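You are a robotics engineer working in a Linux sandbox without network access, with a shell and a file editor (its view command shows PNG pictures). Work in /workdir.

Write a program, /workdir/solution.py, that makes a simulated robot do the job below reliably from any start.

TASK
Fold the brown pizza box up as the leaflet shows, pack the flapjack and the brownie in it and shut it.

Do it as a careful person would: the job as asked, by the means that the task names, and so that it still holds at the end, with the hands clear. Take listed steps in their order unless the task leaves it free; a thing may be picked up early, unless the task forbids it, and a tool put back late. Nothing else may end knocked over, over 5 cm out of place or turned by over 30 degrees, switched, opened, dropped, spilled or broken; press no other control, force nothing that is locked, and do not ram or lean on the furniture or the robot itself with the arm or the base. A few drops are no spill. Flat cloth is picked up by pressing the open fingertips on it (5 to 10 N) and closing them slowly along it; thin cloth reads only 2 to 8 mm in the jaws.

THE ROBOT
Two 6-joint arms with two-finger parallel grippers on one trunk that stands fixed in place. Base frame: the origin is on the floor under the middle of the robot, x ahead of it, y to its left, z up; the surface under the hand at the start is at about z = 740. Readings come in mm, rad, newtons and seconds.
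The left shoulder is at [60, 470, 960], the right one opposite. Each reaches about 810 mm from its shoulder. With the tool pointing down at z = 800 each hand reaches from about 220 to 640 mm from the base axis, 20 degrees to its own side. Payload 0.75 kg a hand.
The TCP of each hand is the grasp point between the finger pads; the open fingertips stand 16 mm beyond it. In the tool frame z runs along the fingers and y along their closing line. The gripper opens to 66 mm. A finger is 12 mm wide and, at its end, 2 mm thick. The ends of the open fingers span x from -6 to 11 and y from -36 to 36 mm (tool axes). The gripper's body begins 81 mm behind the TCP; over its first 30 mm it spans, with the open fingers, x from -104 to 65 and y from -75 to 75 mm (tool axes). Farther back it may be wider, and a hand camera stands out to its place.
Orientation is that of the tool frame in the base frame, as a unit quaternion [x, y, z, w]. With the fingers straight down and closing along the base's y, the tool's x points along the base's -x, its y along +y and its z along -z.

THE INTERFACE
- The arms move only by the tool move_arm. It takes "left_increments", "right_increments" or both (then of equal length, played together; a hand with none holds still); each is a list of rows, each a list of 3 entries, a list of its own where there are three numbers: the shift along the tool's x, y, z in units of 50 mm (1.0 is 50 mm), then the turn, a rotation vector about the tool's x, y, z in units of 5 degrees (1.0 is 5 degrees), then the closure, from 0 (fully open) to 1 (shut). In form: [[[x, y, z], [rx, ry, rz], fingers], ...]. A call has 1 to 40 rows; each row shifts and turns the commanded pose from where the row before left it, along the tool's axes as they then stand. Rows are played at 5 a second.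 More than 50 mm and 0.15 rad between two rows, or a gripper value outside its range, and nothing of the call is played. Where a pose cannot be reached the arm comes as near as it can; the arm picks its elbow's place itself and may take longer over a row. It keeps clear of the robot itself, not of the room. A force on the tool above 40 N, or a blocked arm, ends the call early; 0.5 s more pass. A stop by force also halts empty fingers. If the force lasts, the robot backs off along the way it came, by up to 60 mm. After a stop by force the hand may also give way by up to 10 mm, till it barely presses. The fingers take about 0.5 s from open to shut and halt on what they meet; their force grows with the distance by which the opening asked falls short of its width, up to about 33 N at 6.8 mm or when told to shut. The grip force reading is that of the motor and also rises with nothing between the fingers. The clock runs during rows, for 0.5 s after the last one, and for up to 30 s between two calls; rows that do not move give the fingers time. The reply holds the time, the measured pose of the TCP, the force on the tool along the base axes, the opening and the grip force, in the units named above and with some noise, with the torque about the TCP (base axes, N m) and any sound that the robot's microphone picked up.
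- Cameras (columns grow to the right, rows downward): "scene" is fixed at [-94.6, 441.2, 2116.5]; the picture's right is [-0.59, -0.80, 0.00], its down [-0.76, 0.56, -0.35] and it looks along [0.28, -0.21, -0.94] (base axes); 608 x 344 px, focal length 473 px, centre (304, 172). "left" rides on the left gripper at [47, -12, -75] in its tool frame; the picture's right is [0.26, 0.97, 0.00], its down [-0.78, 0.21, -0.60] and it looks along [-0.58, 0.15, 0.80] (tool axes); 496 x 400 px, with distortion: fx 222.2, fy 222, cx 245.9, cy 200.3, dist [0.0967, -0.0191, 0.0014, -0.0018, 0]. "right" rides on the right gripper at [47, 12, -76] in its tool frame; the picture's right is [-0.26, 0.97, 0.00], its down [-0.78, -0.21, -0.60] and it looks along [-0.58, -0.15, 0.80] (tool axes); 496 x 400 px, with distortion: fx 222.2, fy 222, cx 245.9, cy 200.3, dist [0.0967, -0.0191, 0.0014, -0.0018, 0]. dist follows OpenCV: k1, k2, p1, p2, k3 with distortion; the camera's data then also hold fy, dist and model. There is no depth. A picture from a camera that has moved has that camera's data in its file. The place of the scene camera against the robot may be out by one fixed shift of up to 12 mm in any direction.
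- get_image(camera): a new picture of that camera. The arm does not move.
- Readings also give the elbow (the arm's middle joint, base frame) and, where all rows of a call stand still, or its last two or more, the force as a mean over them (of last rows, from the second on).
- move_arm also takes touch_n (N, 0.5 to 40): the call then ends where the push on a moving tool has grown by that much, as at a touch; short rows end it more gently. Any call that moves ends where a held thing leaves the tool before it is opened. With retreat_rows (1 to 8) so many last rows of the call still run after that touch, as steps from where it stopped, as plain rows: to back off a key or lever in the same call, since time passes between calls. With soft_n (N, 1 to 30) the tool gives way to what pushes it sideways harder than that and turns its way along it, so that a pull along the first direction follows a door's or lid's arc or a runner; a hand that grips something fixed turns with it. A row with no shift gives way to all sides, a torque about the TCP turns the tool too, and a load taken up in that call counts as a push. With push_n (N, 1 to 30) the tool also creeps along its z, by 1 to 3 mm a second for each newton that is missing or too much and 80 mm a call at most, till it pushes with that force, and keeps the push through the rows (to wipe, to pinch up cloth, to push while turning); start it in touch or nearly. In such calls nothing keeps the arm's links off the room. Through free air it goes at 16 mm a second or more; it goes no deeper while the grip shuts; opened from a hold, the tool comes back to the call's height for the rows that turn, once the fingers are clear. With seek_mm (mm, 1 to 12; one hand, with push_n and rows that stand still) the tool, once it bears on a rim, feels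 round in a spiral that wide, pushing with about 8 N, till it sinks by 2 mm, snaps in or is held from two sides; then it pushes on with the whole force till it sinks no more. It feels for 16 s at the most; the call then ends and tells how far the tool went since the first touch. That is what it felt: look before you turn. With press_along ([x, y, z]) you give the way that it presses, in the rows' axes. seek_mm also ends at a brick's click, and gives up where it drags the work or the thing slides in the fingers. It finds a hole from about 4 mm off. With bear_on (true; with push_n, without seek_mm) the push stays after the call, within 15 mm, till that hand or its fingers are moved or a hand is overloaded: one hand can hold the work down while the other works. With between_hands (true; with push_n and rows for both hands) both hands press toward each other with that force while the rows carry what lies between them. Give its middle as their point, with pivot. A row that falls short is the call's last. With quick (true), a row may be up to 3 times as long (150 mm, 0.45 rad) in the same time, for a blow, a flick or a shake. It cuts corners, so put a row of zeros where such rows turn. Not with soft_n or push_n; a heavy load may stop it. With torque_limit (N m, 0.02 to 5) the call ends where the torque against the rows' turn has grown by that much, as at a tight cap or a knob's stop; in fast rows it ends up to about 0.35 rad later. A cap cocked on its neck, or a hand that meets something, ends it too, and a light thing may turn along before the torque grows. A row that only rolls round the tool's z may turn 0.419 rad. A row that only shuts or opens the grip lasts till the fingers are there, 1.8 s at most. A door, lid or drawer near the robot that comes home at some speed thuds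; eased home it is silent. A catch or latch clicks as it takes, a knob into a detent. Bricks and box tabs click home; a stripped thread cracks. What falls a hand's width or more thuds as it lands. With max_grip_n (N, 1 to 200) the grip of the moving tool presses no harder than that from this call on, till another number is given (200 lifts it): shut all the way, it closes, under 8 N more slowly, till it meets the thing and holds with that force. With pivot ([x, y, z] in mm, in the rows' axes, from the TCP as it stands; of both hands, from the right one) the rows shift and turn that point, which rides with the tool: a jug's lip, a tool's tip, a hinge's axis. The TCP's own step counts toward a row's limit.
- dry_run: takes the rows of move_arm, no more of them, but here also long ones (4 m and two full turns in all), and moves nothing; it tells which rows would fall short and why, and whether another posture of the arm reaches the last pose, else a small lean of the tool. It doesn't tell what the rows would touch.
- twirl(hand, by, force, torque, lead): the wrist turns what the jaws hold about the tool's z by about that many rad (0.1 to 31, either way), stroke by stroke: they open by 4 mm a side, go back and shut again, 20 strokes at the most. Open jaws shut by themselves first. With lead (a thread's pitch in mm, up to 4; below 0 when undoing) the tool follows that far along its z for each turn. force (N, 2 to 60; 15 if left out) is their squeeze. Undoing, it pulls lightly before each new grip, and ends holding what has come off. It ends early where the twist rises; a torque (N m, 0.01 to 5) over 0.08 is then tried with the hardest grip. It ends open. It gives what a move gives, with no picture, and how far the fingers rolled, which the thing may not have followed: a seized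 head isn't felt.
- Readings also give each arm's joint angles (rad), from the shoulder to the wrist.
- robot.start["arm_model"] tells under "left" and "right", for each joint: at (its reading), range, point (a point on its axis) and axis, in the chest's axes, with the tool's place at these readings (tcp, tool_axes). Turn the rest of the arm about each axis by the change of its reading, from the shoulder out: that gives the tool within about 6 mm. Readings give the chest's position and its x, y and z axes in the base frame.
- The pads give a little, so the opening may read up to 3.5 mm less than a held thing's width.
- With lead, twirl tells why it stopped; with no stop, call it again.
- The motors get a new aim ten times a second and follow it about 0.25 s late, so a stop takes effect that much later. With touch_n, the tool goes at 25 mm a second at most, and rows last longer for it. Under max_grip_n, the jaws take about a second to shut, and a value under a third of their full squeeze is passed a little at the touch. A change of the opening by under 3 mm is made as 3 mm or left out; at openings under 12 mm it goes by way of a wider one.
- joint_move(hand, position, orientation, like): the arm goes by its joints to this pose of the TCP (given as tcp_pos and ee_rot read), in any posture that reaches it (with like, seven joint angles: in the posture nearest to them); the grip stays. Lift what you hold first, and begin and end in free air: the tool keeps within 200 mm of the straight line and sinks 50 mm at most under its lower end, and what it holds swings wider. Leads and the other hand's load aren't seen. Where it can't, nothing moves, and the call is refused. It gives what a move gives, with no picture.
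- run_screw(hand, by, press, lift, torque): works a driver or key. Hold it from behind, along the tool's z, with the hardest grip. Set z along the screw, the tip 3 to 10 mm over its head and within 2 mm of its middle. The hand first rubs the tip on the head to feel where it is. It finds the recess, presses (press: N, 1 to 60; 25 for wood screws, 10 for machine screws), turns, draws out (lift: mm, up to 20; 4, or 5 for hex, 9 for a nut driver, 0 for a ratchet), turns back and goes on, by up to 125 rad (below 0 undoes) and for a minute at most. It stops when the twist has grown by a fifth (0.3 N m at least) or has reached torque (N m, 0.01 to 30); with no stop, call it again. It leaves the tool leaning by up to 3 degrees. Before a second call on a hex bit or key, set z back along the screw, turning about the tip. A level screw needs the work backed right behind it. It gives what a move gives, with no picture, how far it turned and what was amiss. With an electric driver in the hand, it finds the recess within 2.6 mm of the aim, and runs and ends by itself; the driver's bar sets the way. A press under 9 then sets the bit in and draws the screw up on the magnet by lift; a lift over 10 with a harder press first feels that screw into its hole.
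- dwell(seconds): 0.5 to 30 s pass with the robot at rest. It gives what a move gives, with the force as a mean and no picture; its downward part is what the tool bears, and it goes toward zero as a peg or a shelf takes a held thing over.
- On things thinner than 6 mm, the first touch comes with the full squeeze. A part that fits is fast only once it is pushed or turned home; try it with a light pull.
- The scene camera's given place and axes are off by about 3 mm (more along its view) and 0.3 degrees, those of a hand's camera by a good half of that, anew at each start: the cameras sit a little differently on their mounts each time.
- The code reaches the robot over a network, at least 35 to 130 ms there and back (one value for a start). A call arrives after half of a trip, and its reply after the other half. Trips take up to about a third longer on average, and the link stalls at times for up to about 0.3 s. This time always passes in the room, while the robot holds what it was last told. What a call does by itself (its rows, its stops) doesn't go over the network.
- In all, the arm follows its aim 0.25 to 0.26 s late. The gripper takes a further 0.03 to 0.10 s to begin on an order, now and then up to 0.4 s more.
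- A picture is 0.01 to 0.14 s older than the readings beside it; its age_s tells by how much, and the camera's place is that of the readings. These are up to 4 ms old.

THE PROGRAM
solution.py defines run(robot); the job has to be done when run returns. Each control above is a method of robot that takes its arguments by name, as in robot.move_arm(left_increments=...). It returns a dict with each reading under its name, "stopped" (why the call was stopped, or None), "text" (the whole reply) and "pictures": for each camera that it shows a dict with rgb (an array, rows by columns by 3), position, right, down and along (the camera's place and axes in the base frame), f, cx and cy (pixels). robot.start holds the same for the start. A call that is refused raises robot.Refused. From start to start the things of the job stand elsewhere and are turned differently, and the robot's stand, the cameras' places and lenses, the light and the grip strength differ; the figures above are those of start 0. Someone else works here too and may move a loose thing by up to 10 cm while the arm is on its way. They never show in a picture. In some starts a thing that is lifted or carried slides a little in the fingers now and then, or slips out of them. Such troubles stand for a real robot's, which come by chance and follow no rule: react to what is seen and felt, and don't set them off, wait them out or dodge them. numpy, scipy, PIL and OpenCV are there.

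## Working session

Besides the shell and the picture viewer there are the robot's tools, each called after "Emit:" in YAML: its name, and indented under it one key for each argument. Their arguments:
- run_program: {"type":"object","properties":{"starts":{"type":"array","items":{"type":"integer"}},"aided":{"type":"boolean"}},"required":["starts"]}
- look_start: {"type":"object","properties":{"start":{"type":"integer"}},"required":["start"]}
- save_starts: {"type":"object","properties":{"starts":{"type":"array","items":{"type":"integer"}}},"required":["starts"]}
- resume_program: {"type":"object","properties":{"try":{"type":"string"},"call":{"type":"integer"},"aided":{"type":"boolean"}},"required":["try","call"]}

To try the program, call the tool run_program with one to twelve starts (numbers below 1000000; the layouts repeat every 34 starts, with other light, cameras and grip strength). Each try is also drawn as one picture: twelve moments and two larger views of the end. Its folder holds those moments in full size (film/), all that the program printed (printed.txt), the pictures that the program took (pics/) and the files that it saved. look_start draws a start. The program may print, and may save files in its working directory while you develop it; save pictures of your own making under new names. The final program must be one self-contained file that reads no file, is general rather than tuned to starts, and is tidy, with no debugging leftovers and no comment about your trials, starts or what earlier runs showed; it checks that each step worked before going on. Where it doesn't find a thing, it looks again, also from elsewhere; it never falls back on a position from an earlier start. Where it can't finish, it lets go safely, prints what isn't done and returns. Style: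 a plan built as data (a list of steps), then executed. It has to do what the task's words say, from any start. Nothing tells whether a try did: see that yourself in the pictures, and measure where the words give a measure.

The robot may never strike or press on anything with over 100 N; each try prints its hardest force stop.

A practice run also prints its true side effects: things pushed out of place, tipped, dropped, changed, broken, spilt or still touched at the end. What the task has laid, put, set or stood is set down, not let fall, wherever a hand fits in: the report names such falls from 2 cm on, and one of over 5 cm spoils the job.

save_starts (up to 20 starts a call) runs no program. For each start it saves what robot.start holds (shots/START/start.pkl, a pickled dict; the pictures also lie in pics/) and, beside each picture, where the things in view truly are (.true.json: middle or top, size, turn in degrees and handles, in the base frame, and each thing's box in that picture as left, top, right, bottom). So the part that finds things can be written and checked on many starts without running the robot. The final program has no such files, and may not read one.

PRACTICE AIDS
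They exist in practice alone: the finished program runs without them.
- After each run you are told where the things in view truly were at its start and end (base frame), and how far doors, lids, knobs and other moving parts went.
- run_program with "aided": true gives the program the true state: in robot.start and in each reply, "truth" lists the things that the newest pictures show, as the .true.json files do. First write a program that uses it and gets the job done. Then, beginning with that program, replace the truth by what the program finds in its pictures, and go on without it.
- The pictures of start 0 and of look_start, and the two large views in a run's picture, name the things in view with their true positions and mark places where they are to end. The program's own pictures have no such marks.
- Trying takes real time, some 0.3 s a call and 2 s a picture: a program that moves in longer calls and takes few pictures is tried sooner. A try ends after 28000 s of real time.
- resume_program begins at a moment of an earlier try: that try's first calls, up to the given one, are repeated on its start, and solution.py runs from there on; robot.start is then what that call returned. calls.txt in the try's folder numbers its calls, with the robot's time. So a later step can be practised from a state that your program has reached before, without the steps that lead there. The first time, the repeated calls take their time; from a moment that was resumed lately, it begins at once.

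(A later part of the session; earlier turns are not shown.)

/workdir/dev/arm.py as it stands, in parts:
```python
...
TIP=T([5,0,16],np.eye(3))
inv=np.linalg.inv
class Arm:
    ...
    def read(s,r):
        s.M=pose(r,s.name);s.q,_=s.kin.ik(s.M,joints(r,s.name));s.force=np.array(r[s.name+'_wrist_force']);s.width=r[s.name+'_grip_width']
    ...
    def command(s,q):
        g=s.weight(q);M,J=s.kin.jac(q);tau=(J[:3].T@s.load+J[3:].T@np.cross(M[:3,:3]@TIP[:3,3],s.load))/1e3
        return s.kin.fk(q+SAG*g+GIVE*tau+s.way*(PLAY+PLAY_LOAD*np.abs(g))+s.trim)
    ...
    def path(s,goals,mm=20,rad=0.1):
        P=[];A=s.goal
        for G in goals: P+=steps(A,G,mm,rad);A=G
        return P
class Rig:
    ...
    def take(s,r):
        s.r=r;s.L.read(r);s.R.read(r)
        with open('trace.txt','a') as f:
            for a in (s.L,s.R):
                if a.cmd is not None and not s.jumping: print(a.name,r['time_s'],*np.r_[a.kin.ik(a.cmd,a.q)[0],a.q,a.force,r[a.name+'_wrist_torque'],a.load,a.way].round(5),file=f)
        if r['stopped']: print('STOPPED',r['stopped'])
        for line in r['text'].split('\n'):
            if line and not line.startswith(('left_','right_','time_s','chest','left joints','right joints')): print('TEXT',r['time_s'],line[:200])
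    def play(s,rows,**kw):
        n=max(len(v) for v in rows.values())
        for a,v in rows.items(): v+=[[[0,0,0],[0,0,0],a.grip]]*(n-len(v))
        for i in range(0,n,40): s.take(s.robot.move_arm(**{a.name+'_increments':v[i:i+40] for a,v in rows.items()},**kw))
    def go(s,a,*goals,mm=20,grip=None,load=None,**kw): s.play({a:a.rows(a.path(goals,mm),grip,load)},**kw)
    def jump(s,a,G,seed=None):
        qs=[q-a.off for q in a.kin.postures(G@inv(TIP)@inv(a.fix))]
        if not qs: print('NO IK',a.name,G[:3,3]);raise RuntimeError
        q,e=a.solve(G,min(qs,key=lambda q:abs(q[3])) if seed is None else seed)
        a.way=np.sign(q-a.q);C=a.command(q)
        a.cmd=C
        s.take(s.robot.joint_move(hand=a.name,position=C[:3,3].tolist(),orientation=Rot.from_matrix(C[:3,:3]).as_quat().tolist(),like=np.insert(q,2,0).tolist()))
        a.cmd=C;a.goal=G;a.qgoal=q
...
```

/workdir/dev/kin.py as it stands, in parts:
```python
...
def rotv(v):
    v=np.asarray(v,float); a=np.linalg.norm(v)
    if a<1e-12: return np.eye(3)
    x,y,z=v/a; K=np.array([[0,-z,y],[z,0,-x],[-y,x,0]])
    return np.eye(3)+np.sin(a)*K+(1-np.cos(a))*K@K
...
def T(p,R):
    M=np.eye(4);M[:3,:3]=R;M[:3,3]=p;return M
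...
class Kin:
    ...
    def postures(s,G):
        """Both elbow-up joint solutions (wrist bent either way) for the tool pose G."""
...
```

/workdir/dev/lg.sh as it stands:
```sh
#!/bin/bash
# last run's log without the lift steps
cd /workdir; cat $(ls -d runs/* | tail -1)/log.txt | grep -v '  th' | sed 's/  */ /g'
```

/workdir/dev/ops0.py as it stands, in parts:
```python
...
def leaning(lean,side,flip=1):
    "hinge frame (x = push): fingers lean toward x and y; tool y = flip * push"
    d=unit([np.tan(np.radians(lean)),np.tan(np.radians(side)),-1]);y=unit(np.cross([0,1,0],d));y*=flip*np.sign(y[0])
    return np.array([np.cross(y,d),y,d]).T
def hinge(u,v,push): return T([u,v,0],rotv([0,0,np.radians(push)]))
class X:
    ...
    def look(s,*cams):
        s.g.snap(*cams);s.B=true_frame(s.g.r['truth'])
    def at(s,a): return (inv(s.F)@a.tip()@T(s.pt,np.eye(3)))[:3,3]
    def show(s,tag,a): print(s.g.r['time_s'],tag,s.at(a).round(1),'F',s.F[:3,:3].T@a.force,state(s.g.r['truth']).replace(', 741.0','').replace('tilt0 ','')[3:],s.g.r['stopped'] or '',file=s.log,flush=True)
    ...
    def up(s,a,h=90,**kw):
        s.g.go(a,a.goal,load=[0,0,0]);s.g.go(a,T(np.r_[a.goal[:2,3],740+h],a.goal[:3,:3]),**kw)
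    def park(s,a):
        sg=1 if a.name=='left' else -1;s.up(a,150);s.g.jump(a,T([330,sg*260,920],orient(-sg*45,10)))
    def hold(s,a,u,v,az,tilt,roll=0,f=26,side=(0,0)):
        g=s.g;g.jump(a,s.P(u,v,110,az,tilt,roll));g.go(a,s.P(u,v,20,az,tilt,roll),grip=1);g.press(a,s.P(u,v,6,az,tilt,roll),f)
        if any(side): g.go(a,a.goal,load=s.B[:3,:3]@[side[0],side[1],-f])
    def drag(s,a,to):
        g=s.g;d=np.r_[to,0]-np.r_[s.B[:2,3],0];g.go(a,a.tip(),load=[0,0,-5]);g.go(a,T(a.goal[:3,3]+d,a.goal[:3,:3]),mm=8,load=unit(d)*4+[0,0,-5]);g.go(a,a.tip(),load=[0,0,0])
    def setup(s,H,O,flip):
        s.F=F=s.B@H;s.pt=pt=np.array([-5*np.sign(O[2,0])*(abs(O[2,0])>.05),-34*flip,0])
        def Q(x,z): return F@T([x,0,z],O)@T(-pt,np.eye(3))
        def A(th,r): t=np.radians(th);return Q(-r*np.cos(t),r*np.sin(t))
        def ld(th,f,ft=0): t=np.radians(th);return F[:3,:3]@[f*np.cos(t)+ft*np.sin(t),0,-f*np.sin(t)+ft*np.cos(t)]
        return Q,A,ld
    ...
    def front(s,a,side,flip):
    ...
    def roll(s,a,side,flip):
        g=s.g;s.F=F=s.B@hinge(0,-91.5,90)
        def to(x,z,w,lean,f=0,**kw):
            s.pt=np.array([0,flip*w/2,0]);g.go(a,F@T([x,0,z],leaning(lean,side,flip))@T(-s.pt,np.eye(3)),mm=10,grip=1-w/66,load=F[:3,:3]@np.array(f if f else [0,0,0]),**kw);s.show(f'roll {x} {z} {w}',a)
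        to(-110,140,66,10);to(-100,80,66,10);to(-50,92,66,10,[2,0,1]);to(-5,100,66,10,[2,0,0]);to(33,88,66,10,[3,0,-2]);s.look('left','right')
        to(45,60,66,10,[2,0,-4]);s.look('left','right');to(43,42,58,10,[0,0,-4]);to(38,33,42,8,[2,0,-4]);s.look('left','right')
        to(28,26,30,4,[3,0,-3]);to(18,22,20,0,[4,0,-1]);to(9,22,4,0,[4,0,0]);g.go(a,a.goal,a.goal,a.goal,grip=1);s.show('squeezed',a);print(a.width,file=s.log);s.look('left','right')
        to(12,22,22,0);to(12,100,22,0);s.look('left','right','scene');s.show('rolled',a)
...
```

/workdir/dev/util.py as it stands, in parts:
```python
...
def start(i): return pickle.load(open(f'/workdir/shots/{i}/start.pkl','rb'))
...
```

```bash
cd /workdir; ls runs | tail -5; ls runs/023_start12; grep -n "" runs/023_start12/calls.txt | sed -n '95,135p' | cut -c1-140; dev/lg.sh | tail -22
```

```text
019_start12
020_start12
021_start12
022_start12
023_start12
calls.txt
film
film.png
log.txt
pics
printed.txt
solution.py
trace.txt
95:95 123.7 s dwell
96:96 125.8 s move_arm
97:97 127.0 s move_arm
98:98 127.8 s move_arm
99:99 128.9 s move_arm
100:100 131.3 s joint_move
101:101 131.4 s get_image
102:102 131.4 s get_image
103:103 132.4 s move_arm
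104:104 134.0 s move_arm
105:105 135.6 s joint_move
106:106 137.1 s move_arm
107:107 137.9 s move_arm
108:108 139.1 s move_arm
109:109 140.0 s move_arm
110:110 140.1 s get_image
111:111 140.1 s get_image
112:112 141.4 s joint_move
113:113 142.9 s move_arm
114:114 146.9 s move_arm
115:115 149.1 s move_arm
116:116 155.6 s dwell
117:117 157.4 s move_arm
118:118 159.0 s move_arm
119:119 159.0 s get_image
120:120 159.1 s get_image
35.6 lifted [-50.1 5.6 24.6] F [-17.85 -2.35 1.7 ] [365.0, 11.0] yaw1.0 RS=26 
40.2 off [-68.7 2.9 32.2] F [3.86 2.9 1.6 ] [365.0, 11.0] yaw1.0 RS=10 
45.5 push [-54.2 -0.4 -0.8] F [-9.94 -2.27 0.6 ] [365.0, 11.0] yaw1.0 RS=9 
49.4 lifted [-42.2 -0.6 27.2] F [-13.45 -4.39 1.6 ] [365.0, 10.0] yaw1.0 RS=41 
53.5 over [32.7 -0.2 35.5] F [-4.49 -1.56 2.6 ] [365.0, 10.0] yaw1.0 RS=134 
61.1 held [32.8 0.2 35.2] F [-4.37 -1.17 1.9 ] [366.0, 10.0] yaw1.0 RS=135 rbe=-1 rfe=-1 
63.2 back [-18.5 1.4 42.6] F [2.67 3.16 0.6 ] [366.0, 10.0] yaw1.0 RS=79 rbe=-1 rfe=-1 
64.4 free [-28.7 -0.1 87.2] F [ 0.07 -0.5 -1.9 ] [366.0, 10.0] yaw1.0 RS=79 rbe=-1 rfe=-1 
89.4 push [-56.5 1.5 0.8] F [-15.38 -4.2 5.2 ] [401.0, 18.0] yaw2.0 RS=79 rbe=-1 rfe=-1 
95.7 lifted [-2. -9.6 35.3] F [-0.08 0.4 -1.5 ] [401.0, 18.0] yaw2.0 RS=79 LS=3 rbe=-1 rfe=-1 
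100.7 off [-4.1 -0.6 75.6] F [-0.12 -0.4 -1.9 ] [401.0, 18.0] yaw2.0 RS=79 LS=3 rbe=-1 rfe=-1 
107.2 push [-56.2 1. 0.8] F [-11.07 -1.67 2.4 ] [401.0, 18.0] yaw2.0 RS=79 LS=3 rbe=-1 rfe=-1 
111.8 lifted [-47.4 3. 28.1] F [-10.04 -0.91 -0.1 ] [401.0, 19.0] yaw2.0 RS=79 LS=32 rbe=-1 rfe=-1 
116.1 over [30.6 5.4 32.4] F [-3.85 -1.15 6.2 ] [401.0, 19.0] yaw2.0 RS=79 LS=135 rbe=-1 lbe=-2 rfe=-1 lfe=-2 
123.7 held [31. 5.8 31.9] F [-3.94 -0.85 5.2 ] [401.0, 19.0] yaw2.0 RS=79 LS=137 rbe=-1 lbe=-4 rfe=-1 lfe=-4 
125.8 back [-17. 0.9 41.4] F [ 1.6 2.64 -1.5 ] [401.0, 19.0] yaw2.0 RS=79 LS=80 rbe=-1 lbe=-1 rfe=-1 lfe=-1 
127.0 free [-25.3 -0.7 86.4] F [ 2.69 2.2 -1.7 ] [401.0, 19.0] yaw2.0 RS=79 LS=80 rbe=-1 lbe=-1 rfe=-1 lfe=-1 
142.9 ear [-132.1 -104.1 19.7] F [-0.55 -1.08 0.5 ] [405.0, 14.0, 742.0] yaw2.0 LS=80 rbe=-1 lbe=-1 lfe=-1 
146.9 ear60 [ -56.7 -112.6 18.4] F [-5.01 -4.47 1.4 ] [424.0, 18.0, 743.0] yaw8.0 tilt1 LS=113 BW=1 FW=-4 IW=1 WT=2 rbe=-1 lbe=-1 lfe=12 
149.1 ear108 [-52.2 -73.6 20.6] F [-4.57 -3.59 2.6 ] [430.0, 19.0] yaw9.0 LS=116 IW=1 WT=1 rbe=-1 lbe=-1 lfe=1 
155.6 held [-51.9 -72.6 20.3] F [-3.27 -3.55 2. ] [430.0, 19.0, 742.0] yaw9.0 LS=116 IW=1 WT=1 rbe=-1 lbe=-1 lfe=1 
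159.0 free [ -82.3 -126.7 101.7] F [-0.03 -0.6 -1.1 ] [430.0, 19.0, 742.0] yaw9.0 LS=80 IW=1 WT=1 rbe=-1 lbe=-1 lfe=1 
```

View /workdir/start0/pics/000_scene.png

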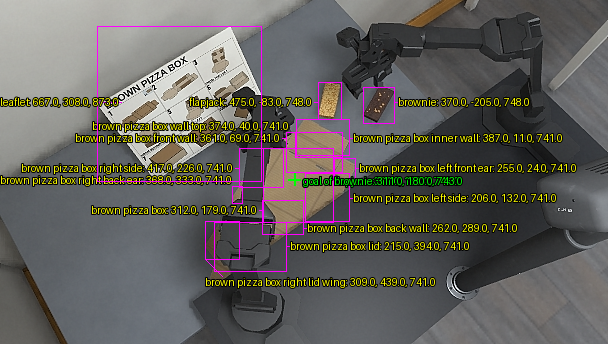

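```bash
cd /workdir; sed -i 's/^GIVE=.*/GIVE=np.array([11,4.5,4.7,10,9.5,50])*1e-3/' dev/arm.py
cat >> dev/ops0.py <<'EOF'
    def twist(s,a,su,sv,flip,top=140,r=40,z=30,wait=7,wall=86):
        g=s.g;s.F=s.B;s.pt=np.zeros(3)
        W=s.B@T([su*86.5,sv*88.3,1.5],rotv([0,su*np.radians(90-wall),0]))
        O=np.array([[0,flip,0],[flip,0,0],[0,0,-1.]])
        def A(th,z=z): return W@T([0,0,0],rotv([0,0,su*sv*np.radians(th)]))@T([0,sv*r,z],O)
        print('q6',[[np.degrees(q[3:]).round() for q in a.kin.postures(A(t)@inv(TIP))][:1] for t in (0,70,top)],file=s.log)
        g.jump(a,A(0,100));g.go(a,A(0),grip=.3);s.show('ear',a)
        g.go(a,a.goal,a.goal,grip=1);s.show(f'pinch {a.width}',a)
        for lo,hi in((10,70),(80,top)):
            g.go(a,*[A(t) for t in np.linspace(lo,hi,7)],mm=10);s.show(f'ear{hi} {a.width}',a)
        g.take(s.robot.dwell(seconds=wait));s.show('held',a)
        g.go(a,*[A(t) for t in np.linspace(top,80,6)]);s.show('back',a);g.go(a,a.goal,a.goal,grip=.6);g.go(a,A(80,100));s.show('free',a)
EOF
cat > /tmp/e.py <<'EOF'
def run(robot):
    x=X(robot);g=x.g;L,R=g.L,g.R;x.look('scene','right')
    x.drag(L,[380,5]);x.up(L);x.look('scene','left')
    x.hold(L,0,170,-70,40,f=15);x.look('scene','left')
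    x.twist(R,-1,-1,1);x.look('scene','right')
    x.twist(R,1,-1,-1);x.look('scene','right')
EOF
cat > dev/mk.sh <<'EOF'
cd /workdir; cat dev/kin.py dev/arm.py dev/exp.py dev/ops0.py /tmp/e.py > solution.py
EOF
chmod +x dev/mk.sh; dev/mk.sh
python3 - <<'EOF'
import sys,pickle;sys.path.insert(0,'/workdir/dev')
exec(open('/workdir/dev/kin.py').read());exec(open('/workdir/dev/arm.py').read())
S=pickle.load(open('/workdir/shots/12/start.pkl','rb'))
K={h:Kin(S['arm_model'][h],np.array([0,0,960.])) for h in('left','right')}
B=T([380,5,740],np.eye(3))
for h,sv in(('right',-1),('left',1)):
  for su in(-1,1):
    for flip in(1,-1):
        W=B@T([su*86.5,sv*88.3,1.5],rotv([0,su*np.radians(4),0]));O=np.array([[0,flip,0],[flip,0,0],[0,0,-1.]])
        print(h,su,flip,[[np.degrees(q[3:]).round() for q in K[h].postures(W@T([0,0,0],rotv([0,0,su*sv*np.radians(t)]))@T([0,sv*40,30],O)@inv(TIP))][:1] for t in (0,70,140)])
EOF
```

```text
right -1 1 [[array([ -5.,  43., 151.])], [array([-4., 49., 78.])], [array([-4., 55., 12.])]]
right -1 -1 [[array([ -5.,  44., -28.])], [array([  -4.,   49., -101.])], [array([  -4.,   53., -167.])]]
right 1 1 [[array([  3.,  70., 128.])], [array([   3.,   67., -157.])], [array([  3.,  78., -84.])]]
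right 1 -1 [[array([  3.,  71., -51.])], [array([ 3., 69., 23.])], [array([ 3., 78., 95.])]]
left -1 1 [[array([ -5.,  43., -29.])], [array([  -5.,   48., -101.])], [array([  -4.,   52., -168.])]]
left -1 -1 [[array([ -5.,  42., 150.])], [array([-4., 48., 77.])], [array([-4., 53., 12.])]]
left 1 1 [[array([  3.,  70., -52.])], [array([ 3., 68., 22.])], [array([ 3., 76., 94.])]]
left 1 -1 [[array([  3.,  68., 127.])], [array([   3.,   66., -158.])], [array([  3.,  76., -85.])]]
```

Emit:
resume_program:
  try: "023_start12"
  call: 102
  aided: true

```text
start 12: the program ran to its end; ended at 196 s after 38 calls; force stops 0; side effects: bake box lid is still touched; picture: runs/024_start12/film.png
truly, at the start (base frame, mm): brown pizza box middle [330.0, 9.0, 741.0], turned 0.0 degrees; flapjack middle [257.0, -355.0, 748.0], turned -143.0 degrees; brown pizza box inside top [330.0, 11.0, 743.0], turned 0.0 degrees; brownie middle [443.0, -264.0, 748.0], turned -76.0 degrees; brown pizza box back wall middle [329.0, 129.0, 741.0], turned to -0.0 degrees (shut 90.0, open 0.0); brown pizza box right side middle [445.0, 10.0, 741.0], turned to -0.0 degrees (shut 90.0, open 0.0); brown pizza box right back ear middle [444.0, 127.0, 741.0], turned to 0.0 degrees (shut 90.0, open 0.0); brown pizza box left side middle [214.0, 9.0, 741.0], turned to 0.0 degrees (shut 90.0, open 0.0); brown pizza box left back ear middle [214.0, 126.0, 741.0], turned to 0.0 degrees (shut 90.0, open 0.0); brown pizza box front wall middle [330.0, -111.0, 741.0], turned to -0.0 degrees (shut 90.0, open 0.0); brown pizza box lid middle [329.0, 244.0, 741.0], turned to 0.0 degrees (shut 90.0, open 0.0); brown pizza box right front ear middle [445.0, -108.0, 741.0], turned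 to -0.0 degrees (shut 90.0, open 0.0); brown pizza box wall top middle [330.0, -143.0, 741.0], turned to -0.0 degrees (shut 90.0, open 0.0); brown pizza box right lid wing middle [433.0, 248.0, 741.0], turned to 0.0 degrees (shut 90.0, open 0.0); brown pizza box left front ear middle [215.0, -109.0, 741.0], turned to -0.0 degrees (shut 90.0, open 0.0); brown pizza box left lid wing middle [224.0, 248.0, 741.0], turned to 0.0 degrees (shut 90.0, open 0.0)
truly, at the end (base frame, mm): brown pizza box middle [379.0, 27.0, 742.0], turned 2.0 degrees; flapjack middle [257.0, -355.0, 748.0], turned -143.0 degrees; brown pizza box inside top [379.0, 29.0, 743.0], turned 2.0 degrees; brownie middle [443.0, -264.0, 748.0], turned -76.0 degrees; brown pizza box back wall middle [375.0, 147.0, 741.0], turned to -0.0 degrees (shut 90.0, open 0.0); brown pizza box lid middle [372.0, 262.0, 741.0], turned to 0.0 degrees (shut 90.0, open 0.0); brown pizza box right front ear middle [445.0, -64.0, 775.0], turned to 79.7 degrees (shut 90.0, open 0.0); brown pizza box left back ear middle [283.0, 142.0, 770.0], turned to -1.1 degrees (shut 90.0, open 0.0); brown pizza box right back ear middle [467.0, 147.0, 769.0], turned to -1.3 degrees (shut 90.0, open 0.0); brown pizza box left lid wing middle [267.0, 263.0, 742.0], turned to 0.1 degrees (shut 90.0, open 0.0); brown pizza box right lid wing middle [476.0, 269.0, 742.0], turned to 0.1 degrees (shut 90.0, open 0.0); brown pizza box right side middle [470.0, 30.0, 770.0], turned to 79.5 degrees (shut 90.0, open 0.0); brown pizza box front wall middle [382.0, -93.0, 742.0], turned to 0.1 degrees (shut 90.0, open 0.0); brown pizza box wall top middle [383.0, -125.0, 742.0], turned to -0.0 degrees (shut 90.0, open 0.0); brown pizza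 box left front ear middle [319.0, -68.0, 774.0], turned to 80.0 degrees (shut 90.0, open 0.0); brown pizza box inner wall middle [384.0, -156.0, 742.0], turned to -0.0 degrees (shut 90.0, open 0.0)
truly, parts that move: brown pizza box back wall turns from 90 (shut) to 0 (open) degrees: -0 at the start, -0.6 to 0.1 on the way, -0 at the end; brown pizza box right side turns from 90 (shut) to 0 (open) degrees: -0 at the start, -0 to 135 on the way, 79.5 at the end; brown pizza box right back ear turns from 90 (shut) to 0 (open) degrees: 0 at the start, -1.4 to 0 on the way, -1.3 at the end; brown pizza box left side turns from 90 (shut) to 0 (open) degrees: 0 at the start, 0 to 136.8 on the way, 80.6 at the end; brown pizza box left back ear turns from 90 (shut) to 0 (open) degrees: 0 at the start, -4.3 to 0 on the way, -1.1 at the end; brown pizza box front wall turns from 90 (shut) to 0 (open) degrees: -0 at the start, -0 to 0.2 on the way, 0.1 at the end; brown pizza box lid turns from 90 (shut) to 0 (open) degrees: 0 at the start, -0.1 to 0.7 on the way, 0 at the end; brown pizza box right front ear turns from 90 (shut) to 0 (open) degrees: -0 at the start, -1.5 to 140.7 on the way, 79.7 at the end
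```

```bash
cd /workdir; dev/lg.sh; cat runs/024_start12/printed.txt | head; tail -3 runs/024_start12/calls.txt; ls runs/024_start12/pics | tail -4
```

```text
q6 [[array([ -5., 45., 150.])], [array([-4., 52., 77.])], [array([-4., 58., 11.])]]
147.7 ear [ -88.8 -126.3 30.9] F [0.71 0.28 1.3 ] [379.0, 27.0, 742.0] yaw2.0 LS=80 rbe=-1 lbe=-1 lfe=-1 
149.1 pinch 1.8 [ -88.9 -126.8 30. ] F [-0.5 -0.09 1.9 ] [379.0, 27.0, 742.0] yaw2.0 LS=85 rbe=-1 lbe=-1 
152.5 ear70 1.8 [ -53. -100.7 33.3] F [-2.19 -2.94 0. ] [379.0, 27.0, 742.0] yaw2.0 LS=86 BW=-1 LID=1 rbe=-1 lbe=-1 rfe=-1 lfe=70 
155.9 ear140 1.8 [-65.6 -58.6 32.6] F [-1.91 -3.75 0. ] [379.0, 27.0, 742.0] yaw2.0 RS=79 LS=86 rbe=-1 lbe=-1 lfe=140 
163.4 held [-65.6 -58.4 32.7] F [-1.84 -4.95 1.3 ] [379.0, 27.0, 742.0] yaw2.0 RS=79 LS=86 rbe=-1 lbe=-1 lfe=140 
167.3 back [-51.4 -93.9 32.6] F [ 1.2 3.37 -1.2 ] [379.0, 27.0, 742.0] yaw2.0 LS=86 rbe=-1 lbe=-1 rfe=-1 lfe=80 
169.8 free [-54. -92.6 105.2] F [ 0.71 0.28 -1.9 ] [379.0, 27.0, 742.0] yaw2.0 LS=81 rbe=-1 lbe=-1 rfe=-1 lfe=80 
q6 [[array([ 3., 76., -51.])], [array([ 3., 74., 23.])], [array([ 3., 85., 95.])]]
173.6 ear [ 88.9 -128.5 31.8] F [0.73 0.78 0.9 ] [379.0, 27.0, 742.0] yaw2.0 RS=79 rbe=-1 lbe=-1 rfe=-1 lfe=80 
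174.8 pinch 1.9 [ 87.8 -127.8 31.4] F [-0.63 -0.78 8.8 ] [379.0, 27.0, 742.0] yaw2.0 RS=84 rbe=-1 lbe=-1 rfe=-2 lfe=80 
178.1 ear70 1.8 [ 52.2 -101.8 34.2] F [-1.42 -3.45 0.4 ] [379.0, 27.0, 742.0] yaw2.0 RS=86 rbe=-1 lbe=-1 rfe=70 lfe=80 
181.5 ear140 1.8 [ 65.1 -61.5 33.2] F [-2.29 -5.43 1.5 ] [379.0, 27.0] yaw2.0 RS=86 rbe=-1 lbe=-1 rfe=140 lfe=80 
189.1 held [ 65.4 -61.2 33.2] F [-3.11 -6.1 2.2 ] [379.0, 27.0, 742.0] yaw2.0 RS=86 rbe=-1 lbe=-1 rfe=141 lfe=80 
192.9 back [ 50.5 -95.4 34.4] F [ 5.28 5.12 -1.6 ] [379.0, 27.0, 742.0] yaw2.0 RS=86 rbe=-1 lbe=-1 rfe=80 lfe=80 
195.4 free [ 54.6 -95.9 104.9] F [ 0.33 0.89 -2.5 ] [379.0, 27.0, 742.0] yaw2.0 RS=80 rbe=-1 lbe=-1 rfe=80 lfe=80 
138 195.4 s move_arm
139 195.4 s get_image
140 195.5 s get_image
165_scene.json
165_scene.png
166_right.json
166_right.png
```

```bash
cd /workdir
cat > /tmp/e.py <<'EOF'
def run(robot):
    x=X(robot);g=x.g;L,R=g.L,g.R;x.look('scene','right')
    x.park(L);x.hold(R,0,-170,60,30,f=15);x.look('scene','right')
    x.twist(L,-1,1,-1,top=146);x.look('scene','left')
    x.twist(L,1,1,1,top=146);x.look('scene','left')
    x.park(R);x.park(L);x.look('scene','left','right');x.show('ears',R)
    x.hold(L,0,45,-90,25,-90,f=22,side=(0,-3));x.look('scene','left','right')
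    x.front(R,-10,1)
EOF
dev/mk.sh
```

```text
(no output)
```

Emit:
resume_program:
  try: "024_start12"
  call: 140
  aided: true

```text
start 12: the program ran to its end; ended at 314 s after 81 calls; force stops 0; side effects: bake box is still touched; picture: runs/025_start12/film.png
truly, at the start (base frame, mm): brown pizza box middle [330.0, 9.0, 741.0], turned 0.0 degrees; flapjack middle [257.0, -355.0, 748.0], turned -143.0 degrees; brown pizza box inside top [330.0, 11.0, 743.0], turned 0.0 degrees; brownie middle [443.0, -264.0, 748.0], turned -76.0 degrees; brown pizza box back wall middle [329.0, 129.0, 741.0], turned to -0.0 degrees (shut 90.0, open 0.0); brown pizza box right side middle [445.0, 10.0, 741.0], turned to -0.0 degrees (shut 90.0, open 0.0); brown pizza box right back ear middle [444.0, 127.0, 741.0], turned to 0.0 degrees (shut 90.0, open 0.0); brown pizza box left side middle [214.0, 9.0, 741.0], turned to 0.0 degrees (shut 90.0, open 0.0); brown pizza box left back ear middle [214.0, 126.0, 741.0], turned to 0.0 degrees (shut 90.0, open 0.0); brown pizza box front wall middle [330.0, -111.0, 741.0], turned to -0.0 degrees (shut 90.0, open 0.0); brown pizza box lid middle [329.0, 244.0, 741.0], turned to 0.0 degrees (shut 90.0, open 0.0); brown pizza box right front ear middle [445.0, -108.0, 741.0], turned to -0.0 degrees (shut 90.0, open 0.0); brown pizza box wall top middle [330.0, -143.0, 741.0], turned to -0.0 degrees (shut 90.0, open 0.0); brown pizza box right lid wing middle [433.0, 248.0, 741.0], turned to 0.0 degrees (shut 90.0, open 0.0); brown pizza box left front ear middle [215.0, -109.0, 741.0], turned to -0.0 degrees (shut 90.0, open 0.0); brown pizza box left lid wing middle [224.0, 248.0, 741.0], turned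 to 0.0 degrees (shut 90.0, open 0.0)
truly, at the end (base frame, mm): brown pizza box middle [378.0, 31.0, 741.0], turned 2.0 degrees; flapjack middle [257.0, -355.0, 748.0], turned -143.0 degrees; brown pizza box inside top [378.0, 33.0, 743.0], turned 2.0 degrees; brownie middle [443.0, -264.0, 748.0], turned -76.0 degrees; brown pizza box right back ear middle [437.0, 127.0, 775.0], turned to 80.2 degrees (shut 90.0, open 0.0); brown pizza box back wall middle [373.0, 151.0, 741.0], turned to 0.0 degrees (shut 90.0, open 0.0); brown pizza box left back ear middle [312.0, 122.0, 774.0], turned to 79.7 degrees (shut 90.0, open 0.0); brown pizza box right side middle [470.0, 35.0, 770.0], turned to 79.7 degrees (shut 90.0, open 0.0); brown pizza box left side middle [287.0, 27.0, 770.0], turned to 80.8 degrees (shut 90.0, open 0.0); brown pizza box right front ear middle [445.0, -60.0, 775.0], turned to 79.7 degrees (shut 90.0, open 0.0); brown pizza box left front ear middle [320.0, -65.0, 774.0], turned to 80.0 degrees (shut 90.0, open 0.0); brown pizza box inner wall middle [386.0, -152.0, 743.0], turned to 0.0 degrees (shut 90.0, open 0.0); brown pizza box front wall middle [383.0, -89.0, 742.0], turned to 0.8 degrees (shut 90.0, open 0.0); brown pizza box wall top middle [384.0, -121.0, 742.0], turned to -0.1 degrees (shut 90.0, open 0.0); brown pizza box lid middle [369.0, 266.0, 742.0], turned to -0.0 degrees (shut 90.0, open 0.0); brown pizza box left lid wing middle [264.0, 266.0, 742.0], turned to 0.1 degrees (shut 90.0, open 0.0)
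truly, parts that move: brown pizza box back wall turns from 90 (shut) to 0 (open) degrees: -0 at the start, -0.9 to 0.3 on the way, 0 at the end; brown pizza box right side turns from 90 (shut) to 0 (open) degrees: -0 at the start, -0 to 86.4 on the way, 79.7 at the end; brown pizza box right back ear turns from 90 (shut) to 0 (open) degrees: 0 at the start, -1.3 to 143.4 on the way, 80.2 at the end; brown pizza box left side turns from 90 (shut) to 0 (open) degrees: 0 at the start, 0 to 86.6 on the way, 80.8 at the end; brown pizza box left back ear turns from 90 (shut) to 0 (open) degrees: 0 at the start, -1.1 to 146.1 on the way, 79.7 at the end; brown pizza box front wall turns from 90 (shut) to 0 (open) degrees: -0 at the start, -3.6 to 10.1 on the way, 0.8 at the end; brown pizza box lid turns from 90 (shut) to 0 (open) degrees: 0 at the start, -0.1 to 0.7 on the way, -0 at the end; brown pizza box right front ear turns from 90 (shut) to 0 (open) degrees: -0 at the start, -1.5 to 140.7 on the way, 79.7 at the end
```

```bash
cd /workdir; d=$(ls -d runs/* | tail -1); cat $d/log.txt | sed 's/  */ /g' | tail -32; cat $d/printed.txt | head; tail -3 $d/calls.txt; ls $d/pics | tail -8
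```

```text
212.6 pinch 1.8 [-89. 129.8 28.8] F [-0.8 -0.07 3.8 ] [376.0, 33.0, 742.0] yaw2.0 RS=79 LS=87 rbe=-1 lbe=1 lfe=80 
215.9 ear70 1.8 [-48.5 102.9 33.8] F [ 0.44 0.98 -0.9 ] [376.0, 33.0, 743.0] yaw2.0 RS=79 LS=86 BW=-1 rbe=-1 lbe=69 lfe=80 
219.3 ear146 1.9 [-65.7 51.1 33.6] F [-0.38 -1.79 -2. ] [376.0, 33.0, 745.0] yaw2.0 RS=79 LS=84 FW=-4 IW=2 WT=1 rbe=-1 lbe=146 lfe=80 
226.9 held [-65.8 50.8 33.6] F [-0.03 -0.8 -1.2 ] [376.0, 33.0, 745.0] yaw2.0 RS=79 LS=84 BW=-1 FW=-4 IW=2 WT=1 rbe=-1 lbe=146 lfe=80 
230.7 back [-46.7 95.4 33.7] F [ 2.93 -1.73 -2.6 ] [376.0, 33.0, 743.0] yaw2.0 RS=79 LS=85 FW=-1 IW=1 rbe=-1 lbe=80 lfe=80 
233.2 free [-53.9 95.3 105.6] F [ 0.3 -0.11 -1.3 ] [376.0, 33.0, 742.0] yaw2.0 RS=79 LS=81 FW=-1 rbe=-1 lbe=80 lfe=80 
q6 [[array([ 3., 65., -52.])], [array([ 3., 63., 22.])], [array([ 3., 70., 101.])]]
237.0 ear [ 88.1 129.9 30. ] F [0.31 0.29 1.1 ] [376.0, 33.0, 742.0] yaw2.0 RS=79 LS=81 FW=-1 rbe=-1 lbe=80 rfe=80 lfe=80 
238.2 pinch 1.8 [ 88.1 130.5 29.2] F [1.15 1.15 7.7 ] [376.0, 33.0, 742.0] yaw2.0 RS=86 LS=81 FW=-1 rbe=-1 lbe=80 rfe=80 lfe=80 
241.6 ear70 1.8 [ 51.7 104.3 33.8] F [-2.66 3.32 -0.3 ] [376.0, 33.0, 743.0] yaw2.0 RS=86 LS=81 BW=-1 rbe=70 lbe=80 rfe=80 lfe=80 
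244.9 ear146 2.4 [67.8 61.3 32.2] F [-3.18 7.74 1.5 ] [376.0, 33.0, 742.0] yaw2.0 RS=81 LS=81 rbe=143 lbe=80 rfe=80 lfe=80 
252.5 held [68.8 60.6 32.2] F [-3.26 8.04 3.2 ] [376.0, 33.0, 742.0] yaw2.0 RS=80 LS=81 rbe=143 lbe=80 rfe=80 lfe=80 
256.4 back [51.9 97.2 34.3] F [ 3.69 -2.66 -1.5 ] [376.0, 33.0, 742.0] yaw2.0 RS=84 LS=81 rbe=80 lbe=80 rfe=80 lfe=80 
258.9 free [ 55.1 94. 105.1] F [-0.48 0.42 -1. ] [376.0, 33.0, 742.0] yaw2.0 RS=80 LS=81 rbe=80 lbe=80 rfe=80 lfe=80 
267.2 ears [ -59.8 -292.9 178.9] F [ 1.64 0.93 -0.9 ] [377.0, 33.0, 742.0] yaw2.0 LS=81 rbe=80 lbe=80 lfe=80 
281.5 push [-118.7 -0.7 -0.3] F [-9.15 1.56 0.5 ] [378.0, 32.0] yaw2.0 RS=80 LS=81 rbe=80 lbe=80 rfe=80 lfe=80 
282.7 th-0 [-118.4 -0.8 6.8] F [-11.26 1.24 -1.3 ] [378.0, 32.0] yaw2.0 RS=80 LS=81 FW=2 IW=1 WT=2 rbe=80 lbe=80 rfe=80 lfe=80 
283.9 th3 [-117. -1.1 16.3] F [-10.11 2.5 -1.3 ] [378.0, 32.0] yaw2.0 RS=80 LS=81 FW=2 IW=6 WT=6 rbe=80 lbe=80 rfe=80 lfe=80 
285.2 th8 [-113.8 -1.4 26.8] F [-9.92 2.19 -0.4 ] [378.0, 32.0] yaw2.0 RS=80 LS=81 FW=3 IW=11 WT=11 rbe=80 lbe=80 rfe=80 lfe=80 
286.6 th13 [-86.6 6.8 43.2] F [ 0.09 -0.3 -1.2 ] [378.0, 32.0] yaw2.0 RS=80 LS=81 FW=1 WT=-1 rbe=80 lbe=80 rfe=80 lfe=80 
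286.6 lifted [-86.6 6.8 43.2] F [ 0.09 -0.3 -1.2 ] [378.0, 32.0] yaw2.0 RS=80 LS=81 FW=1 WT=-1 rbe=80 lbe=80 rfe=80 lfe=80 
291.3 off [-131.8 1.7 64. ] F [ 0.83 -1.83 -0.7 ] [378.0, 32.0] yaw2.0 RS=80 LS=81 FW=1 WT=-1 rbe=80 lbe=80 rfe=80 lfe=80 
297.0 push [-119.1 1.1 -0.1] F [-8.8 0.25 2. ] [378.0, 31.0] yaw2.0 RS=80 LS=81 FW=1 rbe=80 lbe=80 rfe=80 lfe=80 
298.5 th-0 [-118.3 0.9 14.1] F [-8.02 2.12 -0.6 ] [378.0, 31.0] yaw2.0 RS=80 LS=81 FW=4 IW=3 WT=4 rbe=80 lbe=80 rfe=80 lfe=80 
300.1 th7 [-114.6 0.6 28.5] F [-7.92 2.11 -0.1 ] [378.0, 31.0] yaw2.0 RS=80 LS=81 FW=6 IW=8 WT=9 rbe=80 lbe=80 rfe=80 lfe=80 
301.7 th14 [-109.1 0.4 42.5] F [-7.53 1.9 -0.2 ] [378.0, 31.0] yaw2.0 RS=80 LS=81 FW=10 IW=11 WT=12 rbe=80 lbe=80 rfe=80 lfe=80 
303.6 th21 [-88.4 4.1 57.4] F [ 0.72 0.47 -1.2 ] [378.0, 31.0] yaw2.0 RS=80 LS=81 FW=1 rbe=80 lbe=80 rfe=80 lfe=80 
303.6 lifted [-88.4 4.1 57.4] F [ 0.72 0.47 -1.2 ] [378.0, 31.0] yaw2.0 RS=80 LS=81 FW=1 rbe=80 lbe=80 rfe=80 lfe=80 
304.7 45 [-65.1 0.4 74.5] F [-2.34 1.49 0.6 ] [378.0, 31.0] yaw2.0 RS=80 LS=81 FW=1 rbe=80 lbe=80 rfe=80 lfe=80 
306.1 75 [-20.8 0.9 100.3] F [-2.58 3. 0.2 ] [378.0, 31.0] yaw2.0 RS=80 LS=81 FW=1 rbe=80 lbe=80 rfe=80 lfe=80 
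310.6 95 [ 14.4 1.3 102.2] F [-2.34 1.69 0.4 ] [378.0, 31.0] yaw2.0 RS=80 LS=81 FW=1 rbe=80 lbe=80 rfe=80 lfe=80 
313.8 free [-149.3 -0.8 137.9] F [ 1.53 -1.76 -0.5 ] [378.0, 31.0] yaw2.0 RS=80 LS=81 FW=1 rbe=80 lbe=80 rfe=80 lfe=80 
219 310.7 s get_image
220 310.8 s get_image
221 313.8 s move_arm
226_right.json
226_right.png
254_scene.json
254_scene.png
255_left.json
255_left.png
256_right.json
256_right.png
```

```bash
cd /workdir; grep -n "joint_move\|get_image" runs/025_start12/calls.txt | tail -18 | tr '\n' ';'
cat >> dev/ops0.py <<'EOF'
    def flick(s,a,Q,A,ld,r,N,top,n=6,z0=-1.5):
        g=s.g
        g.go(a,Q(-r-14,a.goal[2,3]-740),Q(-r-12,20));g.go(a,Q(-r-9,4),mm=12);g.go(a,Q(-r-9,z0))
        g.go(a,Q(-r,z0),mm=3);g.go(a,Q(-r,0),Q(-r,0),load=ld(0,N));s.show('push',a);rad=-s.at(a)[0]
        rows=[]
        for t in np.linspace(0,top,n+1)[1:]: rows+=a.rows([A(t,rad)],load=ld(t,N,min(4,t/3)+1.5))
        g.play({a:rows});s.show('flick',a);p=s.at(a)
        return np.degrees(np.arctan2(p[2],-p[0])),np.hypot(p[2],p[0])
    def front(s,a,side,flip):
        g=s.g;O=leaning(10,side,flip);Q,A,ld=s.setup(hinge(0,-152,90),O,flip);r=59.5
        g.jump(a,Q(-r-12,90));a.grip=0
        th,rad=s.flick(a,Q,A,ld,r,18,45,8)
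        g.go(a,A(th,r+25),load=[0,0,0]);s.show('off',a)
        Q,A,ld=s.setup(hinge(0,-91.5,90),O,flip)
        g.go(a,Q(-140,60),Q(-140,20),Q(-135,3));g.go(a,Q(-112,1),mm=6);s.show('under',a)
        g.go(a,A(10,108),A(25,102),A(45,100),load=ld(45,0,2),mm=10);s.show('45',a)
        g.go(a,A(60,100),A(75,100),load=ld(75,0,2));s.show('75',a)
        g.go(a,A(95,100),load=ld(90,0,2));g.take(s.robot.dwell(seconds=3));s.show('95',a);s.look('scene','left','right')
        g.go(a,A(70,100),A(45,105),A(42,150),Q(-150,140),load=[0,0,0]);s.show('free',a)
EOF
```

```text
162:162 233.2 s get_image;163:163 233.3 s get_image;164:164 235.6 s joint_move;173:173 259.0 s get_image;174:174 259.0 s get_image;177:177 263.2 s joint_move;180:180 267.2 s joint_move;181:181 267.2 s get_image;182:182 267.3 s get_image;183:183 267.3 s get_image;184:184 268.7 s joint_move;190:190 274.1 s get_image;191:191 274.1 s get_image;192:192 274.2 s get_image;193:193 275.6 s joint_move;218:218 310.7 s get_image;219:219 310.7 s get_image;220:220 310.8 s get_image;
```

```bash
cd /workdir; cat > /tmp/e.py <<'EOF'
def run(robot):
    x=X(robot);g=x.g;L,R=g.L,g.R;x.look('scene','left','right')
    x.hold(L,0,30,-90,25,-90,f=26,side=(0,-8));x.look('scene','left','right')
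    x.front(R,-25,1)
EOF
dev/mk.sh
```

```text
(no output)
```

Emit:
resume_program:
  try: "025_start12"
  call: 183
  aided: true

```text
start 12: the program ran to its end; ended at 299 s after 30 calls; force stops 0; side effects: bake box is still touched; picture: runs/026_start12/film.png
truly, at the start (base frame, mm): brown pizza box middle [330.0, 9.0, 741.0], turned 0.0 degrees; flapjack middle [257.0, -355.0, 748.0], turned -143.0 degrees; brown pizza box inside top [330.0, 11.0, 743.0], turned 0.0 degrees; brownie middle [443.0, -264.0, 748.0], turned -76.0 degrees; brown pizza box back wall middle [329.0, 129.0, 741.0], turned to -0.0 degrees (shut 90.0, open 0.0); brown pizza box right side middle [445.0, 10.0, 741.0], turned to -0.0 degrees (shut 90.0, open 0.0); brown pizza box right back ear middle [444.0, 127.0, 741.0], turned to 0.0 degrees (shut 90.0, open 0.0); brown pizza box left side middle [214.0, 9.0, 741.0], turned to 0.0 degrees (shut 90.0, open 0.0); brown pizza box left back ear middle [214.0, 126.0, 741.0], turned to 0.0 degrees (shut 90.0, open 0.0); brown pizza box front wall middle [330.0, -111.0, 741.0], turned to -0.0 degrees (shut 90.0, open 0.0); brown pizza box lid middle [329.0, 244.0, 741.0], turned to 0.0 degrees (shut 90.0, open 0.0); brown pizza box right front ear middle [445.0, -108.0, 741.0], turned to -0.0 degrees (shut 90.0, open 0.0); brown pizza box wall top middle [330.0, -143.0, 741.0], turned to -0.0 degrees (shut 90.0, open 0.0); brown pizza box right lid wing middle [433.0, 248.0, 741.0], turned to 0.0 degrees (shut 90.0, open 0.0); brown pizza box left front ear middle [215.0, -109.0, 741.0], turned to -0.0 degrees (shut 90.0, open 0.0); brown pizza box left lid wing middle [224.0, 248.0, 741.0], turned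 to 0.0 degrees (shut 90.0, open 0.0)
truly, at the end (base frame, mm): brown pizza box middle [377.0, 30.0, 741.0], turned 2.0 degrees; flapjack middle [257.0, -355.0, 748.0], turned -143.0 degrees; brown pizza box inside top [377.0, 32.0, 743.0], turned 2.0 degrees; brownie middle [443.0, -264.0, 748.0], turned -76.0 degrees; brown pizza box right back ear middle [438.0, 126.0, 776.0], turned to 80.2 degrees (shut 90.0, open 0.0); brown pizza box back wall middle [373.0, 151.0, 741.0], turned to 0.0 degrees (shut 90.0, open 0.0); brown pizza box right side middle [470.0, 34.0, 769.0], turned to 77.4 degrees (shut 90.0, open 0.0); brown pizza box left back ear middle [310.0, 121.0, 775.0], turned to 79.7 degrees (shut 90.0, open 0.0); brown pizza box left side middle [285.0, 27.0, 770.0], turned to 78.4 degrees (shut 90.0, open 0.0); brown pizza box inner wall middle [384.0, -121.0, 808.0], turned to 25.5 degrees (shut 90.0, open 0.0); brown pizza box right front ear middle [445.0, -59.0, 776.0], turned to 82.9 degrees (shut 90.0, open 0.0); brown pizza box wall top middle [383.0, -108.0, 780.0], turned to 1.4 degrees (shut 90.0, open 0.0); brown pizza box left front ear middle [318.0, -64.0, 775.0], turned to 82.5 degrees (shut 90.0, open 0.0); brown pizza box front wall middle [382.0, -83.0, 760.0], turned to 39.6 degrees (shut 90.0, open 0.0); brown pizza box lid middle [368.0, 265.0, 741.0], turned to -0.0 degrees (shut 90.0, open 0.0); brown pizza box left lid wing middle [263.0, 265.0, 742.0], turned to 0.1 degrees (shut 90.0, open 0.0)
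truly, parts that move: brown pizza box back wall turns from 90 (shut) to 0 (open) degrees: -0 at the start, -0.9 to 0.3 on the way, 0 at the end; brown pizza box right side turns from 90 (shut) to 0 (open) degrees: -0 at the start, -0 to 86.3 on the way, 77.4 at the end; brown pizza box right back ear turns from 90 (shut) to 0 (open) degrees: 0 at the start, -1.3 to 143.4 on the way, 80.2 at the end; brown pizza box left side turns from 90 (shut) to 0 (open) degrees: 0 at the start, 0 to 86.6 on the way, 78.4 at the end; brown pizza box left back ear turns from 90 (shut) to 0 (open) degrees: 0 at the start, -1.1 to 146.1 on the way, 79.7 at the end; brown pizza box front wall turns from 90 (shut) to 0 (open) degrees: -0 at the start, -3.6 to 75.7 on the way, 39.6 at the end; brown pizza box lid turns from 90 (shut) to 0 (open) degrees: 0 at the start, 0 to 0.2 on the way, -0 at the end; brown pizza box right front ear turns from 90 (shut) to 0 (open) degrees: -0 at the start, -0 to 85.6 on the way, 82.9 at the end
```

```bash
cd /workdir; d=$(ls -d runs/* | tail -1); cat $d/log.txt | sed 's/  */ /g' | tail -32; cat $d/printed.txt | head; tail -3 $d/calls.txt; ls $d/pics | tail -8
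```

```text
281.5 push [-58.6 -1.3 0.3] F [-16.87 3.42 -1.1 ] [377.0, 31.0] yaw2.0 RS=80 LS=81 rbe=80 lbe=80 rfe=80 lfe=80 
283.8 flick [-28.7 -1.4 50. ] F [-8.95 -1.02 9.9 ] [377.0, 31.0] yaw2.0 RS=80 LS=81 IW=52 WT=11 rbe=80 lbe=80 rfe=80 lfe=80 
284.7 off [-37.4 -2.3 77.2] F [ 0.68 -0.53 -1.8 ] [377.0, 31.0] yaw2.0 RS=80 LS=81 IW=24 WT=-1 rbe=80 lbe=80 rfe=80 lfe=80 
287.9 under [-111.8 -0.1 2.2] F [-0.73 1.73 0.4 ] [377.0, 31.0] yaw2.0 RS=80 LS=81 IW=24 WT=-1 rbe=80 lbe=80 rfe=80 lfe=80 
290.3 45 [-71. 1. 71.5] F [-2.13 -0.61 -2.6 ] [377.0, 31.0] yaw2.0 RS=80 LS=81 FW=26 IW=42 WT=8 rbe=80 lbe=80 rfe=80 lfe=80 
291.6 75 [-26.2 -0.6 98.5] F [-4.11 2.28 0.2 ] [377.0, 31.0] yaw2.0 RS=79 LS=80 FW=55 IW=43 WT=8 rbe=80 lbe=80 rfe=80 lfe=81 
296.1 95 [ 11. -0.6 100.8] F [-2.73 1.72 1.9 ] [377.0, 31.0] yaw2.0 RS=77 LS=78 FW=76 IW=43 WT=8 rbe=80 lbe=80 rfe=86 lfe=86 
299.3 free [-151.2 -0. 137.6] F [ 1.05 -1.15 -0.9 ] [377.0, 30.0] yaw2.0 RS=77 LS=78 FW=40 IW=26 lbe=80 rfe=83 lfe=82 
211 296.3 s get_image
212 296.3 s get_image
213 299.3 s move_arm
232_right.json
232_right.png
248_scene.json
248_scene.png
249_left.json
249_left.png
250_right.json
250_right.png
```

```bash
cd /workdir
cat > /tmp/e.py <<'EOF'
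def run(robot):
    x=X(robot);g=x.g;L,R=g.L,g.R;x.look('scene','left','right')
    L.load=x.B[:3,:3]@[0,-8,-26.];L.cmd=L.command(L.q)
    x.roll(R,-10,1)
EOF
dev/mk.sh
```

```text
(no output)
```

Emit:
resume_program:
  try: "026_start12"
  call: 213
  aided: true

```text
start 12: the program ran to its end; ended at 322 s after 28 calls; force stops 0; side effects: bake box is still touched; bake box inner is still touched; picture: runs/027_start12/film.png
truly, at the start (base frame, mm): brown pizza box middle [330.0, 9.0, 741.0], turned 0.0 degrees; flapjack middle [257.0, -355.0, 748.0], turned -143.0 degrees; brown pizza box inside top [330.0, 11.0, 743.0], turned 0.0 degrees; brownie middle [443.0, -264.0, 748.0], turned -76.0 degrees; brown pizza box back wall middle [329.0, 129.0, 741.0], turned to -0.0 degrees (shut 90.0, open 0.0); brown pizza box right side middle [445.0, 10.0, 741.0], turned to -0.0 degrees (shut 90.0, open 0.0); brown pizza box right back ear middle [444.0, 127.0, 741.0], turned to 0.0 degrees (shut 90.0, open 0.0); brown pizza box left side middle [214.0, 9.0, 741.0], turned to 0.0 degrees (shut 90.0, open 0.0); brown pizza box left back ear middle [214.0, 126.0, 741.0], turned to 0.0 degrees (shut 90.0, open 0.0); brown pizza box front wall middle [330.0, -111.0, 741.0], turned to -0.0 degrees (shut 90.0, open 0.0); brown pizza box lid middle [329.0, 244.0, 741.0], turned to 0.0 degrees (shut 90.0, open 0.0); brown pizza box right front ear middle [445.0, -108.0, 741.0], turned to -0.0 degrees (shut 90.0, open 0.0); brown pizza box wall top middle [330.0, -143.0, 741.0], turned to -0.0 degrees (shut 90.0, open 0.0); brown pizza box right lid wing middle [433.0, 248.0, 741.0], turned to 0.0 degrees (shut 90.0, open 0.0); brown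 pizza box left front ear middle [215.0, -109.0, 741.0], turned to -0.0 degrees (shut 90.0, open 0.0); brown pizza box left lid wing middle [224.0, 248.0, 741.0], turned to 0.0 degrees (shut 90.0, open 0.0)
truly, at the end (base frame, mm): brown pizza box middle [378.0, 30.0, 741.0], turned 2.0 degrees; flapjack middle [257.0, -355.0, 748.0], turned -143.0 degrees; brown pizza box inside top [378.0, 32.0, 743.0], turned 2.0 degrees; brownie middle [443.0, -264.0, 748.0], turned -76.0 degrees; brown pizza box inner wall middle [381.0, -45.0, 808.0], turned to 88.0 degrees (shut 90.0, open 0.0); brown pizza box wall top middle [382.0, -73.0, 801.0], turned to 4.3 degrees (shut 90.0, open 0.0); brown pizza box front wall middle [382.0, -67.0, 770.0], turned to 79.3 degrees (shut 90.0, open 0.0); brown pizza box right front ear middle [444.0, -57.0, 775.0], turned to 87.1 degrees (shut 90.0, open 0.0); brown pizza box back wall middle [373.0, 150.0, 741.0], turned to 0.0 degrees (shut 90.0, open 0.0); brown pizza box right side middle [469.0, 34.0, 770.0], turned to 80.0 degrees (shut 90.0, open 0.0); brown pizza box left back ear middle [312.0, 121.0, 774.0], turned to 79.7 degrees (shut 90.0, open 0.0); brown pizza box left side middle [287.0, 26.0, 770.0], turned to 81.1 degrees (shut 90.0, open 0.0); brown pizza box lid middle [368.0, 265.0, 741.0], turned to -0.0 degrees (shut 90.0, open 0.0); brown pizza box left lid wing middle [264.0, 264.0, 742.0], turned to 0.1 degrees (shut 90.0, open 0.0); leaflet middle [662.0, 91.0, 873.0], turned -91.0 degrees; brown pizza box lid flap middle [364.0, 375.0, 742.0], turned to 0.0 degrees (shut 90.0, open 0.0)
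truly, parts that move: brown pizza box back wall turns from 90 (shut) to 0 (open) degrees: -0 at the start, -0.1 to -0 on the way, 0 at the end; brown pizza box right side turns from 90 (shut) to 0 (open) degrees: -0 at the start, -0 to 83.7 on the way, 80 at the end; brown pizza box right back ear turns from 90 (shut) to 0 (open) degrees: 0 at the start, 0 to 80.2 on the way, 80.2 at the end; brown pizza box left side turns from 90 (shut) to 0 (open) degrees: 0 at the start, 0 to 83.7 on the way, 81.1 at the end; brown pizza box left back ear turns from 90 (shut) to 0 (open) degrees: 0 at the start, 0 to 79.7 on the way, 79.7 at the end; brown pizza box front wall turns from 90 (shut) to 0 (open) degrees: -0 at the start, -0 to 90.9 on the way, 79.3 at the end; brown pizza box lid turns from 90 (shut) to 0 (open) degrees: 0 at the start, 0 to 0.1 on the way, -0 at the end; brown pizza box right front ear turns from 90 (shut) to 0 (open) degrees: -0 at the start, -0 to 91.7 on the way, 87.1 at the end
STOPPED stopped in row 5 (right hand): the held thing left the tool; the commanded pose is now the measured one
TEXT 322.2 stopped in row 5 (right hand): the held thing left the tool; the commanded pose is now the measured one
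```

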